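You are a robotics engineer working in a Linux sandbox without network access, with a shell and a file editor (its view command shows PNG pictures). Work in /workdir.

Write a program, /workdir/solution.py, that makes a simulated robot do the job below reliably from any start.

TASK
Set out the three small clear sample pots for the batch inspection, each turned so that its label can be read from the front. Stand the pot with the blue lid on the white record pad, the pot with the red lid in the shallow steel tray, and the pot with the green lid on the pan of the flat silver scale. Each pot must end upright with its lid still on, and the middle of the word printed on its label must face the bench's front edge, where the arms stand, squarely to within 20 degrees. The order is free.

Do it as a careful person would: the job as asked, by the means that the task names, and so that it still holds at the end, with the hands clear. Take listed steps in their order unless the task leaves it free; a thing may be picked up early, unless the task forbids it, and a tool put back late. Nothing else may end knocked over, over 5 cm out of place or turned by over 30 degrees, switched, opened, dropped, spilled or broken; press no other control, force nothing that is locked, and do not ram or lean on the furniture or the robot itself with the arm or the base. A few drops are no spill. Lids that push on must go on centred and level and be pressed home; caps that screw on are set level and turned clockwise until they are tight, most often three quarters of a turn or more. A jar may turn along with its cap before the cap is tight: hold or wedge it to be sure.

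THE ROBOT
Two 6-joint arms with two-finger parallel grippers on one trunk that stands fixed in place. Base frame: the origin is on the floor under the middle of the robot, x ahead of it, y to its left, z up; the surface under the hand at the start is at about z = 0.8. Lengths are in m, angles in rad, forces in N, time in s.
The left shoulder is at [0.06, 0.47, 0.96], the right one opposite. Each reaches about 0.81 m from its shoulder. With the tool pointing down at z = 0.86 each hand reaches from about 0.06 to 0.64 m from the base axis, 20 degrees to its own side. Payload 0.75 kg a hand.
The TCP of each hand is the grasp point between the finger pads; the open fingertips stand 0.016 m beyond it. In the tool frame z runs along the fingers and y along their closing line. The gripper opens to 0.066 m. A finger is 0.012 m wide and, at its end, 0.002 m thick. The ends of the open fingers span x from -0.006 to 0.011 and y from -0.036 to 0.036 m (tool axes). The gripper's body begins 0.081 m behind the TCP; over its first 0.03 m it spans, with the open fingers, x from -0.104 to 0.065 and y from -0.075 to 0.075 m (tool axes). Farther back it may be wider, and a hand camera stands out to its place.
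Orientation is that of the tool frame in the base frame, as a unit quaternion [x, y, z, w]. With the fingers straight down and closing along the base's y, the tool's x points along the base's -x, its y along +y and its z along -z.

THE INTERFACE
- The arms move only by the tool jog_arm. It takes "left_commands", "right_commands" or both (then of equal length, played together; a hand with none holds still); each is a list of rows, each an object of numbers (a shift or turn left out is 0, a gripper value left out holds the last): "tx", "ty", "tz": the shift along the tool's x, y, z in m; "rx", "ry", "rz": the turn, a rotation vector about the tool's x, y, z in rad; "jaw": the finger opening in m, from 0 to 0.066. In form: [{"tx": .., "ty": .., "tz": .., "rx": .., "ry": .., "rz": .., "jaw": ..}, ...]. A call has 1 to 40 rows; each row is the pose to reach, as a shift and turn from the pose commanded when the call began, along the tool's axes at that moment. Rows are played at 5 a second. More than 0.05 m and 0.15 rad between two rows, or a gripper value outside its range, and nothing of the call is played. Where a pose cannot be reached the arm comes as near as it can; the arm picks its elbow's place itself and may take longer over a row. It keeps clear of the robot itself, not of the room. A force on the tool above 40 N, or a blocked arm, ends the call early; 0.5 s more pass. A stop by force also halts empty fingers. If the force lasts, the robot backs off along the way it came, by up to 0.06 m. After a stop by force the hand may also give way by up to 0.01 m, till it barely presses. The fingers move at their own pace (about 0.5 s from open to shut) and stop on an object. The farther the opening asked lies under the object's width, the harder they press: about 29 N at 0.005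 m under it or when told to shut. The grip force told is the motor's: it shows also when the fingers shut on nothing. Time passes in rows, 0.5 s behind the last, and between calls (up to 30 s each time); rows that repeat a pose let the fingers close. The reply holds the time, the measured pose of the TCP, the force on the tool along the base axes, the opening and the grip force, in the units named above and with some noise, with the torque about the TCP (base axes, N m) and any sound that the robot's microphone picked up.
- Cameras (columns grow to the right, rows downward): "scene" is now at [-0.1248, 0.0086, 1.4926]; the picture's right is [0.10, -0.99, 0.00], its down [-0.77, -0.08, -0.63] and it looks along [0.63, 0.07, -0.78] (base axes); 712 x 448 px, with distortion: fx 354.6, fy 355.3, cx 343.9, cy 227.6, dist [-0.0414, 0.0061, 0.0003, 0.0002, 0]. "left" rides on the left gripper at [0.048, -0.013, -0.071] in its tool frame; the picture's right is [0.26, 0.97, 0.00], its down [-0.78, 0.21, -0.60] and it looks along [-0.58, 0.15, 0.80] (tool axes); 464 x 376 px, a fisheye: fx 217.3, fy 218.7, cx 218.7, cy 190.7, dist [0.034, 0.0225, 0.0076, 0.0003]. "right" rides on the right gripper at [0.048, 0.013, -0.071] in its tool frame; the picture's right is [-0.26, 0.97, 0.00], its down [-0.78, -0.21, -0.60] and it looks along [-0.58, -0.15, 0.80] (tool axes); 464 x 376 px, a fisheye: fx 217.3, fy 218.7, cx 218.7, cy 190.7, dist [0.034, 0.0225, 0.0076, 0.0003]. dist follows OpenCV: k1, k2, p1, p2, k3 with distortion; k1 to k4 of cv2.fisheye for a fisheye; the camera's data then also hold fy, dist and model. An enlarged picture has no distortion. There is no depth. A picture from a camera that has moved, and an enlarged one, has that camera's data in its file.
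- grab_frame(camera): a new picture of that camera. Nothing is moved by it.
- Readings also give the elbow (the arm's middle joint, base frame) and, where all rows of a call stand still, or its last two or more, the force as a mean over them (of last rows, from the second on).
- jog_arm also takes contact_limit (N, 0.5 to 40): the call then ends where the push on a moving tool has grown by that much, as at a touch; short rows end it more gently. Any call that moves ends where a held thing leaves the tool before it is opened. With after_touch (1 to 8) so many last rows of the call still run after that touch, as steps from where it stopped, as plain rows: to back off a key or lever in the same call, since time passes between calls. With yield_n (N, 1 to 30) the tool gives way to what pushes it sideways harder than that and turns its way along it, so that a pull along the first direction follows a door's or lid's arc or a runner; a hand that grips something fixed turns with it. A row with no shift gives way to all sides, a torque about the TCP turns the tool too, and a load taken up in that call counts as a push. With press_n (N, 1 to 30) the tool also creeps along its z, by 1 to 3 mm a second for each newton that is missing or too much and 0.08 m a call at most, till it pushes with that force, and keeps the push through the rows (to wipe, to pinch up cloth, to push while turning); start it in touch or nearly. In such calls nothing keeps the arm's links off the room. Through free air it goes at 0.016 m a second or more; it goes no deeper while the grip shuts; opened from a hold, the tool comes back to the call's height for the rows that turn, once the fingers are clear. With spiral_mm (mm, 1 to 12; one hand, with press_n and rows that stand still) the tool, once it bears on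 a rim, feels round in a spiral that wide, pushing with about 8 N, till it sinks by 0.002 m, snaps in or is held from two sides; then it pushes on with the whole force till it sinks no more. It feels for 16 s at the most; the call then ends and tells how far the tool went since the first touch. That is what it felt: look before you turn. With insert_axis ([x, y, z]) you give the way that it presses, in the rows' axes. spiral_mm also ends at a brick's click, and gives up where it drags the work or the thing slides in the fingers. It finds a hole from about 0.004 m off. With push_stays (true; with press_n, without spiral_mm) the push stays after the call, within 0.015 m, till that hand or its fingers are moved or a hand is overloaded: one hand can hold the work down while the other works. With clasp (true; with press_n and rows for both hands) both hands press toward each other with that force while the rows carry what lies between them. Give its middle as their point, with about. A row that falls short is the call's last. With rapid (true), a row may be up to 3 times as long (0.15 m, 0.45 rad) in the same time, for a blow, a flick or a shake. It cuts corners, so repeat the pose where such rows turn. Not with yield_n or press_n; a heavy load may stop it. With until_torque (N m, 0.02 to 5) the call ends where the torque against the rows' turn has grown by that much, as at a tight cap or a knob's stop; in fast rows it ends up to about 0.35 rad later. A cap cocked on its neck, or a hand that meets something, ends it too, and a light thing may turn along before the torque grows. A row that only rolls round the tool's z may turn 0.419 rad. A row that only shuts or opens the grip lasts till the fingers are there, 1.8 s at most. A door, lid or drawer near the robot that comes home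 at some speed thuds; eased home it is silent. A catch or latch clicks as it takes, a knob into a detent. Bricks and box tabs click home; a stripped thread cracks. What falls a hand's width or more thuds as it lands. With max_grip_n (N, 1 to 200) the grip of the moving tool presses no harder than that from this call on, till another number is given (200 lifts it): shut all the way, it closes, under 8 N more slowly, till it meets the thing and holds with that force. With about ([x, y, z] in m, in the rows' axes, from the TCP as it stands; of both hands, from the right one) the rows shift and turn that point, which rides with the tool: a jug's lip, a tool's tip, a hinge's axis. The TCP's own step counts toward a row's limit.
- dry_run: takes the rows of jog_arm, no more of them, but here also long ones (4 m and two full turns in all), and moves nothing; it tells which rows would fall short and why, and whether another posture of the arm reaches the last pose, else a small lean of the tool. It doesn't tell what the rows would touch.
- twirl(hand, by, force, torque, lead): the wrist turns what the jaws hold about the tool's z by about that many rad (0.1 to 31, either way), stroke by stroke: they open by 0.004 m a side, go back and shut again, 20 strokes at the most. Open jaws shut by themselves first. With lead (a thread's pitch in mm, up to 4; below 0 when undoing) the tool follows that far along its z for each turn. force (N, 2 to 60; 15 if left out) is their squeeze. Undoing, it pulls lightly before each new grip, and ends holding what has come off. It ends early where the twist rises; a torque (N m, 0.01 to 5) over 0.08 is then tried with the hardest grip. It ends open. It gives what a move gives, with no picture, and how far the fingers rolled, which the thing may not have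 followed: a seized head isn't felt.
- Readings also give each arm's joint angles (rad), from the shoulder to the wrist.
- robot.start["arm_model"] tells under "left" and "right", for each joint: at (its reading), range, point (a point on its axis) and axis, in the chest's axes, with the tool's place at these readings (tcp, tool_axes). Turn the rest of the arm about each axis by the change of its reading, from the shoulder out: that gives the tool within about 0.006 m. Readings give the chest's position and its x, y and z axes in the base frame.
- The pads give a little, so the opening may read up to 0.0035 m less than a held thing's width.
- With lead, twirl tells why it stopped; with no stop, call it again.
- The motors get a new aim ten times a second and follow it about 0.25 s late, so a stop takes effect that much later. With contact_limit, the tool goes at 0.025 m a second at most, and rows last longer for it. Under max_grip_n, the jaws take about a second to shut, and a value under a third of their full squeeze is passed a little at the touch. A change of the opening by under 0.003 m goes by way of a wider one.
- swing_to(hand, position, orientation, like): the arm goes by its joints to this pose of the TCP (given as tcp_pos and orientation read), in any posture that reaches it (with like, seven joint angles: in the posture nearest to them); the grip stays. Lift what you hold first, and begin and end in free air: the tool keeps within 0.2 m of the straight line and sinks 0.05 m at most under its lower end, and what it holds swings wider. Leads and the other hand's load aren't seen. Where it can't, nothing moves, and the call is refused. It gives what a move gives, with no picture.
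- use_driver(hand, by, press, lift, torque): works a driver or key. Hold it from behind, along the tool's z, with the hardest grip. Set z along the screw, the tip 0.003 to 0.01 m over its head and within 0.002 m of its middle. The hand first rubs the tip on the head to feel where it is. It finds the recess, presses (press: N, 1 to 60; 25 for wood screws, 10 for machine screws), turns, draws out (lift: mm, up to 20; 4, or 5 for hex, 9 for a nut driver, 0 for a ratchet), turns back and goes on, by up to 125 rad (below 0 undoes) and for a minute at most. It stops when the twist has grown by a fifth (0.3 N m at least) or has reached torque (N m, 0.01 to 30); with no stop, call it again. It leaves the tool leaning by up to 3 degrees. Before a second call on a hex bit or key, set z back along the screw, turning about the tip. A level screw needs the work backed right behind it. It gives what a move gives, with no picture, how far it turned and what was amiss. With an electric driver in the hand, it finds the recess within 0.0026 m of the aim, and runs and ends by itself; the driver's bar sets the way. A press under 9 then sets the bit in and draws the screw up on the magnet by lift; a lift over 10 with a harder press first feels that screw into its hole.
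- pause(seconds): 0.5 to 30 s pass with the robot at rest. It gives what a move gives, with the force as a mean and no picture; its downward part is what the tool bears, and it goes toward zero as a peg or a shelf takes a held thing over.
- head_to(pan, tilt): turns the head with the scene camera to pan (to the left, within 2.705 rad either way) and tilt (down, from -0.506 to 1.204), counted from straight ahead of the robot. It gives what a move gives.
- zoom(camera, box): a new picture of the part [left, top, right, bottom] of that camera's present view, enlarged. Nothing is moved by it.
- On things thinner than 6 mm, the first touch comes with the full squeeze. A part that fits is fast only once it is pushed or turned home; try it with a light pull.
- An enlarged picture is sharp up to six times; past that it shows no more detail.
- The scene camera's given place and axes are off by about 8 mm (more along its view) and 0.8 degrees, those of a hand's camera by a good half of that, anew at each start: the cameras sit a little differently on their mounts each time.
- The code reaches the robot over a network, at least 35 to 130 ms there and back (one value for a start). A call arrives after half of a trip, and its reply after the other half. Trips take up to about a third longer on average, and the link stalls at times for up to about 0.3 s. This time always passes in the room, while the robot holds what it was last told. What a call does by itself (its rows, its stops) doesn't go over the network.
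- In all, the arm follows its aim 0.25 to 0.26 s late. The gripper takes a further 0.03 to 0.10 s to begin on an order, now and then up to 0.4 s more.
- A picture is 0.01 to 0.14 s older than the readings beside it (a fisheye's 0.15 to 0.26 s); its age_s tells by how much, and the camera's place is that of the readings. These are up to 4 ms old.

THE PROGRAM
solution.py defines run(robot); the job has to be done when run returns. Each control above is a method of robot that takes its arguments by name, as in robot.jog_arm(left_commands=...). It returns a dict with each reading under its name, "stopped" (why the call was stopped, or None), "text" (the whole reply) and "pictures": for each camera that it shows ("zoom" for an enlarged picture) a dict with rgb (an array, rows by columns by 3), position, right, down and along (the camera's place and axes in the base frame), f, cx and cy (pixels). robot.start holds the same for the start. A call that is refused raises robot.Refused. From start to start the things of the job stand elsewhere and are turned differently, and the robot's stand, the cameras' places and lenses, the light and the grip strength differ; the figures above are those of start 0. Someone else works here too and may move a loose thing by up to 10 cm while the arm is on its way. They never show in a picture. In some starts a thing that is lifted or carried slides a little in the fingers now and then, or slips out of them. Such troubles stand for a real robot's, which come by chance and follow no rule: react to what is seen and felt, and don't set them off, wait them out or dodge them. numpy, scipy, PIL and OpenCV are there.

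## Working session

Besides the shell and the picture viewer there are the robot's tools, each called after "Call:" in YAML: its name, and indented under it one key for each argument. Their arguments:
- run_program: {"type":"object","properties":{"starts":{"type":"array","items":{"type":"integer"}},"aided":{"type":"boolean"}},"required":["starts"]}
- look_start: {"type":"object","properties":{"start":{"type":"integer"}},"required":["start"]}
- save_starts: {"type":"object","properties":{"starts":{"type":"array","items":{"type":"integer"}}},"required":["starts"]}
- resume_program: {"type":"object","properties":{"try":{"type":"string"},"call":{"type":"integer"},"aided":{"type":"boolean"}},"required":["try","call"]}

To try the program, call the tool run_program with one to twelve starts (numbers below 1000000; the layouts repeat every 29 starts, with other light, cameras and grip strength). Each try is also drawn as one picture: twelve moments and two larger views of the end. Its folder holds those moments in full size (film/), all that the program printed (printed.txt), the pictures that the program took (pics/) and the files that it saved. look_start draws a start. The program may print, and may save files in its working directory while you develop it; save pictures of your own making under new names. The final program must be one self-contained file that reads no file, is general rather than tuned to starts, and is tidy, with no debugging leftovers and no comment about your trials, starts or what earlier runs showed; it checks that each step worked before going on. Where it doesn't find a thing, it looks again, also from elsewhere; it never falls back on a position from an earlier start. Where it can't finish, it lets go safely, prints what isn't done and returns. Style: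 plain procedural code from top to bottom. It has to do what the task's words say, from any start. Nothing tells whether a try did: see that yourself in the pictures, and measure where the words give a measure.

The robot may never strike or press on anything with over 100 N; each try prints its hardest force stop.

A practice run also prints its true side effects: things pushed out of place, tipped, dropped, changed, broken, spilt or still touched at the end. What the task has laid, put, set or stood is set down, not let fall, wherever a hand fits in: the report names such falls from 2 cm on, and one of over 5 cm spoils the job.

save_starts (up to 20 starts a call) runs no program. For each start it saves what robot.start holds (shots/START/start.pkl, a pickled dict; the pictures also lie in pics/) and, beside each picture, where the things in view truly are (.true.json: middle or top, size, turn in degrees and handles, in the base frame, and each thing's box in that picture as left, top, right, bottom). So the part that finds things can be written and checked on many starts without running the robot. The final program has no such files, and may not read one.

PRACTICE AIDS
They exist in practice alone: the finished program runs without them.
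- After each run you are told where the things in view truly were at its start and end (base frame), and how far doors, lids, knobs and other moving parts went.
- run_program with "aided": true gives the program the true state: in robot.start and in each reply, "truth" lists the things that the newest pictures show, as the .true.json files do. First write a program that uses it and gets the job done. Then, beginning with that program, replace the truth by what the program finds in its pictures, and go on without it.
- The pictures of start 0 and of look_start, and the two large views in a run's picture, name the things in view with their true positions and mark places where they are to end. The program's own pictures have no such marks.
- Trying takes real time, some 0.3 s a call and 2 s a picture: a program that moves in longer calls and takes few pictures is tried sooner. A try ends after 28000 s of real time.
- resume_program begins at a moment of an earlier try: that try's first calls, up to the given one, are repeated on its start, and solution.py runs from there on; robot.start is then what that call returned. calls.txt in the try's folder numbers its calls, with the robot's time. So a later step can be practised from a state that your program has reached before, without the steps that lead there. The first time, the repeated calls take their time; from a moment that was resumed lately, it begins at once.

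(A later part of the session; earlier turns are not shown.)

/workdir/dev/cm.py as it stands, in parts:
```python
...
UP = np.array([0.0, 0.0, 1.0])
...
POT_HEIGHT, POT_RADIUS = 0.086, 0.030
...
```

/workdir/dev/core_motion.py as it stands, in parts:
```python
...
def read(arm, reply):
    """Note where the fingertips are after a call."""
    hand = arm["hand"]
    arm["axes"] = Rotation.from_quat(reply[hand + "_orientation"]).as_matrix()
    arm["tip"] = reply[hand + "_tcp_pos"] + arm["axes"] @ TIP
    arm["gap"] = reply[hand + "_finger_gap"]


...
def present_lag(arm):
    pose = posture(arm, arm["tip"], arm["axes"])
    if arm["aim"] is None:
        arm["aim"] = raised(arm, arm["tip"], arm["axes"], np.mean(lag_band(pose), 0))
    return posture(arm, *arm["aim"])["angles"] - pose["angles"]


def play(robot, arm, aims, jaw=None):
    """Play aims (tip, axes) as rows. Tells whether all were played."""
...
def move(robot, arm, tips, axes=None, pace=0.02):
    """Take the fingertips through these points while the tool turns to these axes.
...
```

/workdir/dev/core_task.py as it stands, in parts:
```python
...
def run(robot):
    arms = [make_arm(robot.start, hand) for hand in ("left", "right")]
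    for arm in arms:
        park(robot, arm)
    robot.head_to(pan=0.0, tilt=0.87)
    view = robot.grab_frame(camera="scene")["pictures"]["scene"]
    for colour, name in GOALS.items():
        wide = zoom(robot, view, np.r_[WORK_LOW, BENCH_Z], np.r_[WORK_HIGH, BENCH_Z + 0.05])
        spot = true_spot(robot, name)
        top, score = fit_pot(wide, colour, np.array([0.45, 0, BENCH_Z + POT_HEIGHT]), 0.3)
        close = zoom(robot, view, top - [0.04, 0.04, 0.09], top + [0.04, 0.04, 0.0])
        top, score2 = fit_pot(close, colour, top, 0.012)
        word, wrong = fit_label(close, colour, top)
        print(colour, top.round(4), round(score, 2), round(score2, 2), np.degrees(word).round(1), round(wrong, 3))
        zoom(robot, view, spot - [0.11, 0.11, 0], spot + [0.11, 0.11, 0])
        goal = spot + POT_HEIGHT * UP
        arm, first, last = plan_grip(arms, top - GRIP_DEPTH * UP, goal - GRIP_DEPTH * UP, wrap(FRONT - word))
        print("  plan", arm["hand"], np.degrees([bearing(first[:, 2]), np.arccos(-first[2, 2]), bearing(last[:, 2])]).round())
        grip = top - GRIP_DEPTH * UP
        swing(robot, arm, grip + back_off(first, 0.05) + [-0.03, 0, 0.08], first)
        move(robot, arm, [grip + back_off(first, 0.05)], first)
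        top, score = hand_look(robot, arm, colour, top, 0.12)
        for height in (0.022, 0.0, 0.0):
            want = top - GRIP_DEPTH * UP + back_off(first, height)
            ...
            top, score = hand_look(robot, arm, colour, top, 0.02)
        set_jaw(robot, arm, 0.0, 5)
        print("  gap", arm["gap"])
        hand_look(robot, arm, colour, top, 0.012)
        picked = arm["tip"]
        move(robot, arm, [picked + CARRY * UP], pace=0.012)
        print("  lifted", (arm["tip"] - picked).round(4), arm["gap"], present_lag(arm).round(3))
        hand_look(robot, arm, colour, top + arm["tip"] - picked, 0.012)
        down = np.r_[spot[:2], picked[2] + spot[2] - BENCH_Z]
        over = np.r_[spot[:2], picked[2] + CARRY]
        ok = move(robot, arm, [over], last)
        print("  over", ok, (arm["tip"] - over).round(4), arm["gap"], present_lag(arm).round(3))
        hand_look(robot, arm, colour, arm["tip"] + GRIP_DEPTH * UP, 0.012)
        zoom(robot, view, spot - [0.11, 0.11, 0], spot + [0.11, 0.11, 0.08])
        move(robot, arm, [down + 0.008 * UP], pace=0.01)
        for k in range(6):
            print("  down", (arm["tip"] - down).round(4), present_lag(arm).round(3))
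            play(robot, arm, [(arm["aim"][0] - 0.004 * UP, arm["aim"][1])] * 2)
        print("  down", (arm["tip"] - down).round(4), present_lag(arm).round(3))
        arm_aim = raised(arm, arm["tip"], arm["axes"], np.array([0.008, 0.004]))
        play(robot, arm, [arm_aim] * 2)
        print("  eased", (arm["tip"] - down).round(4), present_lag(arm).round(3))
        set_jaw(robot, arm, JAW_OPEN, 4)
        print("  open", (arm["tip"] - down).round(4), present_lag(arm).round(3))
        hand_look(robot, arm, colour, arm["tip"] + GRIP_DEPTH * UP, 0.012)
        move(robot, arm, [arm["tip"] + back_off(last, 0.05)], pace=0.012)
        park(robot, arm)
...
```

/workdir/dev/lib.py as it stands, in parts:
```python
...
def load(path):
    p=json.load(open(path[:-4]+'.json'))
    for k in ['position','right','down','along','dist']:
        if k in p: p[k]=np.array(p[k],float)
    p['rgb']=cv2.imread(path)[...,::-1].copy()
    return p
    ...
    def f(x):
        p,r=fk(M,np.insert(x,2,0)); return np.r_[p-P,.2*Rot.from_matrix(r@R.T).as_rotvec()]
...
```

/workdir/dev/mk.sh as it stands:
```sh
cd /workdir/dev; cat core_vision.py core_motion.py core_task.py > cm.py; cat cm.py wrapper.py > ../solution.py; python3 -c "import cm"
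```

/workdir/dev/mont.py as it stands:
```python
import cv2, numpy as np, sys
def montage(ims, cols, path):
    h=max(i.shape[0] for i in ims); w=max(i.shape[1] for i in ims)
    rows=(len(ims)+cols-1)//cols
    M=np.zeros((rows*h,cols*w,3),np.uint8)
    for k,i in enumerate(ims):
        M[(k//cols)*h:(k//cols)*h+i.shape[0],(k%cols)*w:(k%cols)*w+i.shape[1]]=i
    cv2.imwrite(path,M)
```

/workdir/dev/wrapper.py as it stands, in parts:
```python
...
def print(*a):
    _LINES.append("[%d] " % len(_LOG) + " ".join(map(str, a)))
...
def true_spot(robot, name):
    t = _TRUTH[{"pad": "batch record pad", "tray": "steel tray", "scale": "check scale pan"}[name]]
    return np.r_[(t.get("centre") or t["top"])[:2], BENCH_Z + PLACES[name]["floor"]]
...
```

```bash
cd /workdir; d=$(ls -d runs/* | tail -1); cat $d/trace.txt
```

```text
[7] blue [0.4695 0.1526 0.886 ] 0.78 0.63 -125.0 0.021
[8]   plan left [-38.  15. -93.]
[11]   fingers [-0.0008  0.0001  0.0024] 0.6
[11]   lid [0.4774 0.1534 0.8831] 0.88 tip->grip [-0.0036  0.0081  0.0553]
[12]   miss [ 0.0022 -0.0009  0.001 ] [0.006 0.008]
[13]   fingers [-0.0003 -0.0001  0.0025] 0.6
[13]   lid [0.4796 0.1542 0.8845] 0.86 tip->grip [0.0011 0.0014 0.0221]
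[14]   miss [ 0.     -0.0008 -0.0004] [0.004 0.005]
[15]   fingers [-0.0002  0.0004  0.002 ] 0.57
[15]   lid [0.4814 0.1553 0.8845] 0.8 tip->grip [-0.0004  0.0026 -0.0003]
[16]   gap 0.0495
[17]   lid [0.4805 0.1537 0.8847] 0.77 tip->grip [-0.0008  0.0001 -0.0008]
[18]   lifted [ 0.0021 -0.0003  0.0335] 0.0495 [0.049 0.009]
[19]   lid [0.4822 0.1535 0.9192] 0.77 tip->grip [-0.0007 -0.     -0.0018]
[20]   over True [ 0.0008  0.0003 -0.0003] 0.0495 [0.038 0.003]
[21]   lid [0.2972 0.1502 0.918 ] 0.8 tip->grip [-0.0005  0.0005 -0.0014]
[23]   down [0.0001 0.0005 0.0087] [ 0.003 -0.003]
[24]   down [-0.0003  0.0001  0.005 ] [ 0.002 -0.004]
[25]   down [-0.0001 -0.0004  0.0028] [-0.002 -0.003]
[26]   down [ 0.0008 -0.0012  0.0026] [-0.011 -0.004]
[27]   down [ 0.0018 -0.0027  0.0024] [-0.017 -0.01 ]
[28]   down [ 0.0028 -0.0038  0.0023] [-0.025 -0.011]
[29]   down [ 0.0038 -0.0048  0.0016] [-0.032 -0.013]
[30]   eased [ 0.004  -0.0052  0.002 ] [0.009 0.002]
[31]   open [ 0.0045 -0.0051  0.0023] [0.008 0.002]
[32]   fingers [-0.0006  0.0005  0.003 ] 0.61
[32]   lid [0.3014 0.1454 0.8964] 0.85 tip->grip [-0.0002  0.0009 -0.0024]
[36]   end [0.2926 0.1446 0.894 ] 0.73 -3.0 0.0
[38] red [ 0.508  -0.0352  0.886 ] 0.95 0.91 124.5 0.005
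[39]   plan right [ 44.  25. 100.]
[42]   fingers [ 0.0017 -0.0001  0.001 ] 0.53
[42]   lid [ 0.5185 -0.0435  0.8843] 0.99 tip->grip [-0.0012 -0.0165  0.0552]
[43]   miss [ 0.0015  0.0011 -0.0004] [0.005 0.015]
[44]   fingers [0.0014 0.0002 0.001 ] 0.53
[44]   lid [ 0.52   -0.0422  0.8848] 0.98 tip->grip [-0.0004  0.0002  0.0237]
[45]   miss [ 0.0003 -0.0005 -0.0012] [0.003 0.021]
[46]   fingers [0.0016 0.0003 0.0015] 0.56
[46]   lid [ 0.5205 -0.0418  0.8847] 0.99 tip->grip [-0.0012  0.0004 -0.0007]
[47]   gap 0.0498
[48]   lid [ 0.521  -0.0422  0.8851] 0.87 tip->grip [-0.0009 -0.     -0.0011]
[49]   lifted [0.0007 0.0012 0.0354] 0.0498 [0.051 0.017]
[50]   lid [ 0.5218 -0.0412  0.9207] 0.88 tip->grip [-0.0009 -0.0002 -0.0012]
[51]   over True [ 0.0033 -0.003  -0.0013] 0.0498 [0.045 0.001]
[52]   lid [ 0.368  -0.0527  0.916 ] 0.89 tip->grip [-0.0004 -0.0007 -0.0005]
[54]   down [-0.0034 -0.0014  0.0063] [0.001 0.006]
[55]   down [-0.0037 -0.0006  0.0026] [0.002 0.003]
[56]   down [-0.0035  0.001   0.0022] [-0.002  0.001]
[57]   down [-0.0033  0.0022  0.0019] [-0.009  0.   ]
[58]   down [-0.003   0.0031  0.0016] [-0.014 -0.003]
[59]   down [-0.0025  0.0045  0.0019] [-0.019 -0.008]
[60]   down [-0.002   0.0056  0.0018] [-0.026 -0.009]
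[61]   eased [-0.002   0.0061  0.002 ] [0.008 0.004]
[62]   open [-0.0023  0.0063  0.0014] [0.008 0.006]
[63]   fingers [ 0.0021 -0.0005  0.0004] 0.59
[63]   lid [ 0.3623 -0.044   0.8886] 0.97 tip->grip [ 0.0001 -0.0006 -0.0005]
[67]   end [ 0.354  -0.0393  0.889 ] 0.92 -1.7 0.007
[69] green [ 0.5611 -0.1501  0.886 ] 0.98 0.68 -125.3 0.002
[70]   plan right [ 33.  20. -22.]
[73]   fingers [ 0.0016 -0.0002  0.0016] 0.49
[73]   lid [ 0.5753 -0.1589  0.8814] 0.93 tip->grip [-0.0068 -0.0177  0.058 ]
[74]   miss [ 0.0001  0.0002 -0.0016] [0.009 0.009]
[75]   fingers [0.0012 0.0001 0.0014] 0.5
[75]   lid [ 0.5762 -0.1568  0.8831] 0.95 tip->grip [-0.0028  0.0011  0.0209]
[76]   miss [ 0.0017 -0.0008 -0.0009] [0.008 0.011]
[77]   fingers [0.0015 0.0004 0.0016] 0.49
[77]   lid [ 0.576  -0.1564  0.883 ] 0.94 tip->grip [ 0.0007  0.0021 -0.0011]
[78]   gap 0.0495
[79]   lid [ 0.5784 -0.1568  0.8839] 0.89 tip->grip [ 0.0014  0.0006 -0.002 ]
[80]   lifted [0.0003 0.0005 0.0331] 0.0495 [0.057 0.005]
[81]   lid [ 0.5786 -0.1559  0.9172] 0.9 tip->grip [ 0.0012  0.001  -0.0022]
[82]   over True [0.0034 0.0017 0.0023] 0.0495 [ 0.038 -0.004]
[83]   lid [ 0.3901 -0.2562  0.9189] 0.85 tip->grip [ 0.0014  0.0015 -0.0017]
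[85]   down [-0.0023 -0.0013  0.0078] [ 0.002 -0.004]
[86]   down [-0.0022 -0.001   0.0038] [ 0.003 -0.005]
[87]   down [-0.0019 -0.0011  0.0003] [ 0.002 -0.006]
[88]   down [-0.0004 -0.001  -0.    ] [-0.006 -0.007]
[89]   down [ 0.0006 -0.0003 -0.0006] [-0.012 -0.01 ]
[90]   down [ 0.0016  0.0002 -0.001 ] [-0.02  -0.012]
[91]   down [ 0.0029  0.0012 -0.0013] [-0.028 -0.014]
[92]   eased [ 0.0034  0.0014 -0.0009] [0.008 0.004]
[93]   open [ 0.0033  0.0014 -0.001 ] [0.008 0.005]
[94]   fingers [0.0015 0.001  0.001 ] 0.64
[94]   lid [ 0.3881 -0.2574  0.9021] 0.95 tip->grip [ 0.0022  0.     -0.0038]
[98]   end [ 0.3757 -0.2472  0.904 ] 0.69 -0.8 0.017
```

```bash
cd /workdir/dev; python3 - <<'E'
from lib import *
d='../runs/006_start0/pics/'
fs=sorted(os.listdir(d)); fs=[f for f in fs if f.endswith('png')]; print(fs)
z=[f for f in fs if 'zoom' in f]; h=[f for f in fs[3:] if 'left' in f or 'right' in f]
R=lambda f,k: cv2.resize(cv2.imread(d+f),None,fx=k,fy=k,interpolation=cv2.INTER_AREA)
montage([R(f,.75) for f in [z[0],z[3],z[8],z[13],z[-1],z[4]]]+[R(f,.9) for f in [h[3],h[10],h[17]]],3,'m1.png')
E
```

```text
['000_left.png', '000_right.png', '000_scene.png', '006_scene.png', '007_zoom.png', '008_zoom.png', '009_zoom.png', '013_left.png', '015_left.png', '017_left.png', '020_left.png', '022_left.png', '025_left.png', '026_zoom.png', '037_left.png', '042_zoom.png', '043_zoom.png', '044_zoom.png', '045_zoom.png', '049_right.png', '051_right.png', '054_right.png', '056_right.png', '058_right.png', '061_right.png', '062_zoom.png', '073_right.png', '078_zoom.png', '079_zoom.png', '080_zoom.png', '081_zoom.png', '085_right.png', '087_right.png', '090_right.png', '092_right.png', '094_right.png', '097_right.png', '098_zoom.png', '109_right.png', '114_zoom.png', '115_zoom.png']
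```

View /workdir/dev/m1.png

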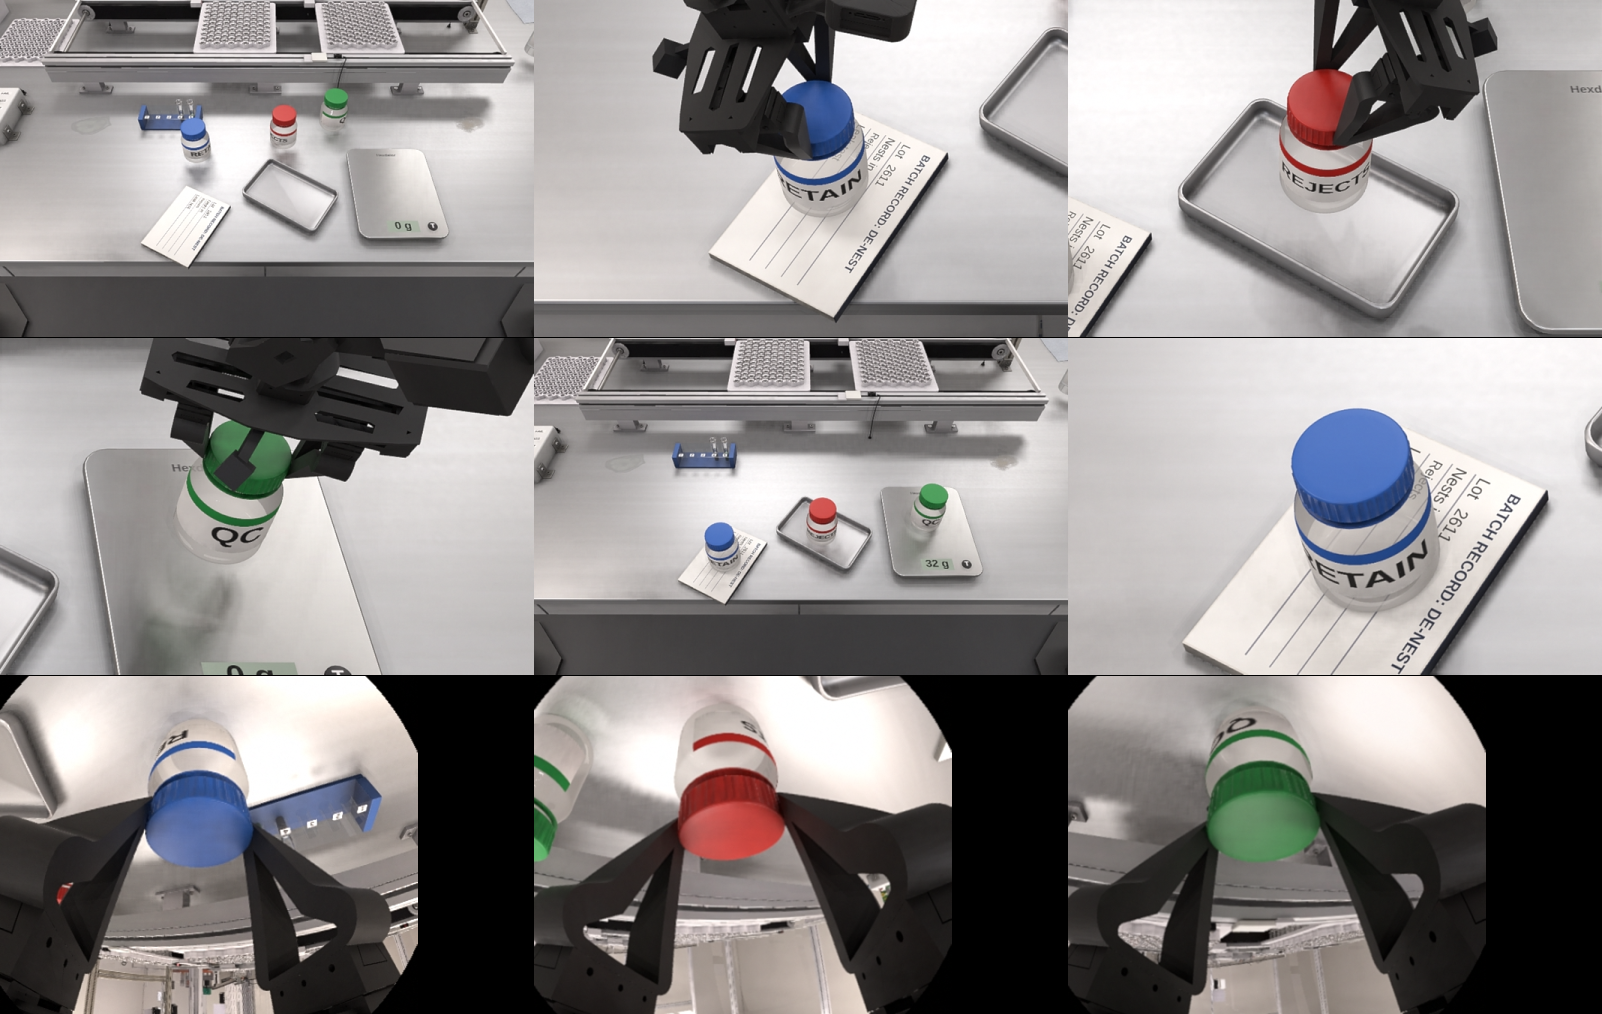

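```bash
cd /workdir/dev; python3 - <<'E'
s=open('core_task.py').read()
s=s.replace('''        for k in range(6):
            print("  down", (arm["tip"] - down).round(4), present_lag(arm).round(3))
            play(robot, arm, [(arm["aim"][0] - 0.004 * UP, arm["aim"][1])] * 2)
''','''        for k in range(8):
            print("  down", (arm["tip"] - down).round(4), present_lag(arm).round(3))
            if present_lag(arm)[0] < -0.005:
                break
            play(robot, arm, [(arm["aim"][0] - 0.004 * UP, arm["aim"][1])] * 2)
''')
s=s.replace('''        down = np.r_[spot''','''        spot = true_spot(robot, name)
        down = np.r_[spot''')
s=s.replace('''        move(robot, arm, [down + 0.008 * UP], pace=0.01)
''','''        spot = true_spot(robot, name)
        if np.abs(spot[:2] - down[:2]).max() > 0.005:
            print("  TARGET MOVED", spot[:2] - down[:2])
            down[:2] = spot[:2]
            move(robot, arm, [np.r_[spot[:2], over[2]]])
        goal = spot + POT_HEIGHT * UP
        move(robot, arm, [down + 0.008 * UP], pace=0.01)
''')
open('core_task.py','w').write(s)
E
sh mk.sh
cat > summ.py <<'E'
import pickle,sys,glob,numpy as np,re
N=['retain pot','reject pot','quality sample pot','batch record pad','steel tray','check scale','blue sample rack']
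def events(d):
    log=pickle.load(open(d+'/log.pkl','rb')); last={}
    held=False
    for i,(name,kw,r) in enumerate(log):
        gaps=[r.get(h+'_finger_gap') for h in('left','right')]
        for t in r.get('truth') or []:
            if t['name'] in N:
                c=np.array(t['centre']); o=last.get(t['name'])
                if o is not None and (np.linalg.norm(c-o[0])>.003 or abs((t['yaw']-o[1]+180)%360-180)>3 or abs(t['tilt']-o[2])>3):
                    print('   call',o[3],'->',i+1,t['name'],o[0],'->',c,'yaw',o[1],'->',t['yaw'],'tilt',t['tilt'])
                last[t['name']]=(c,t['yaw'],t['tilt'],i+1)
if __name__=='__main__':
    for d in sys.argv[1:]: print(d); events(d)
E
```

```text
(no output)
```

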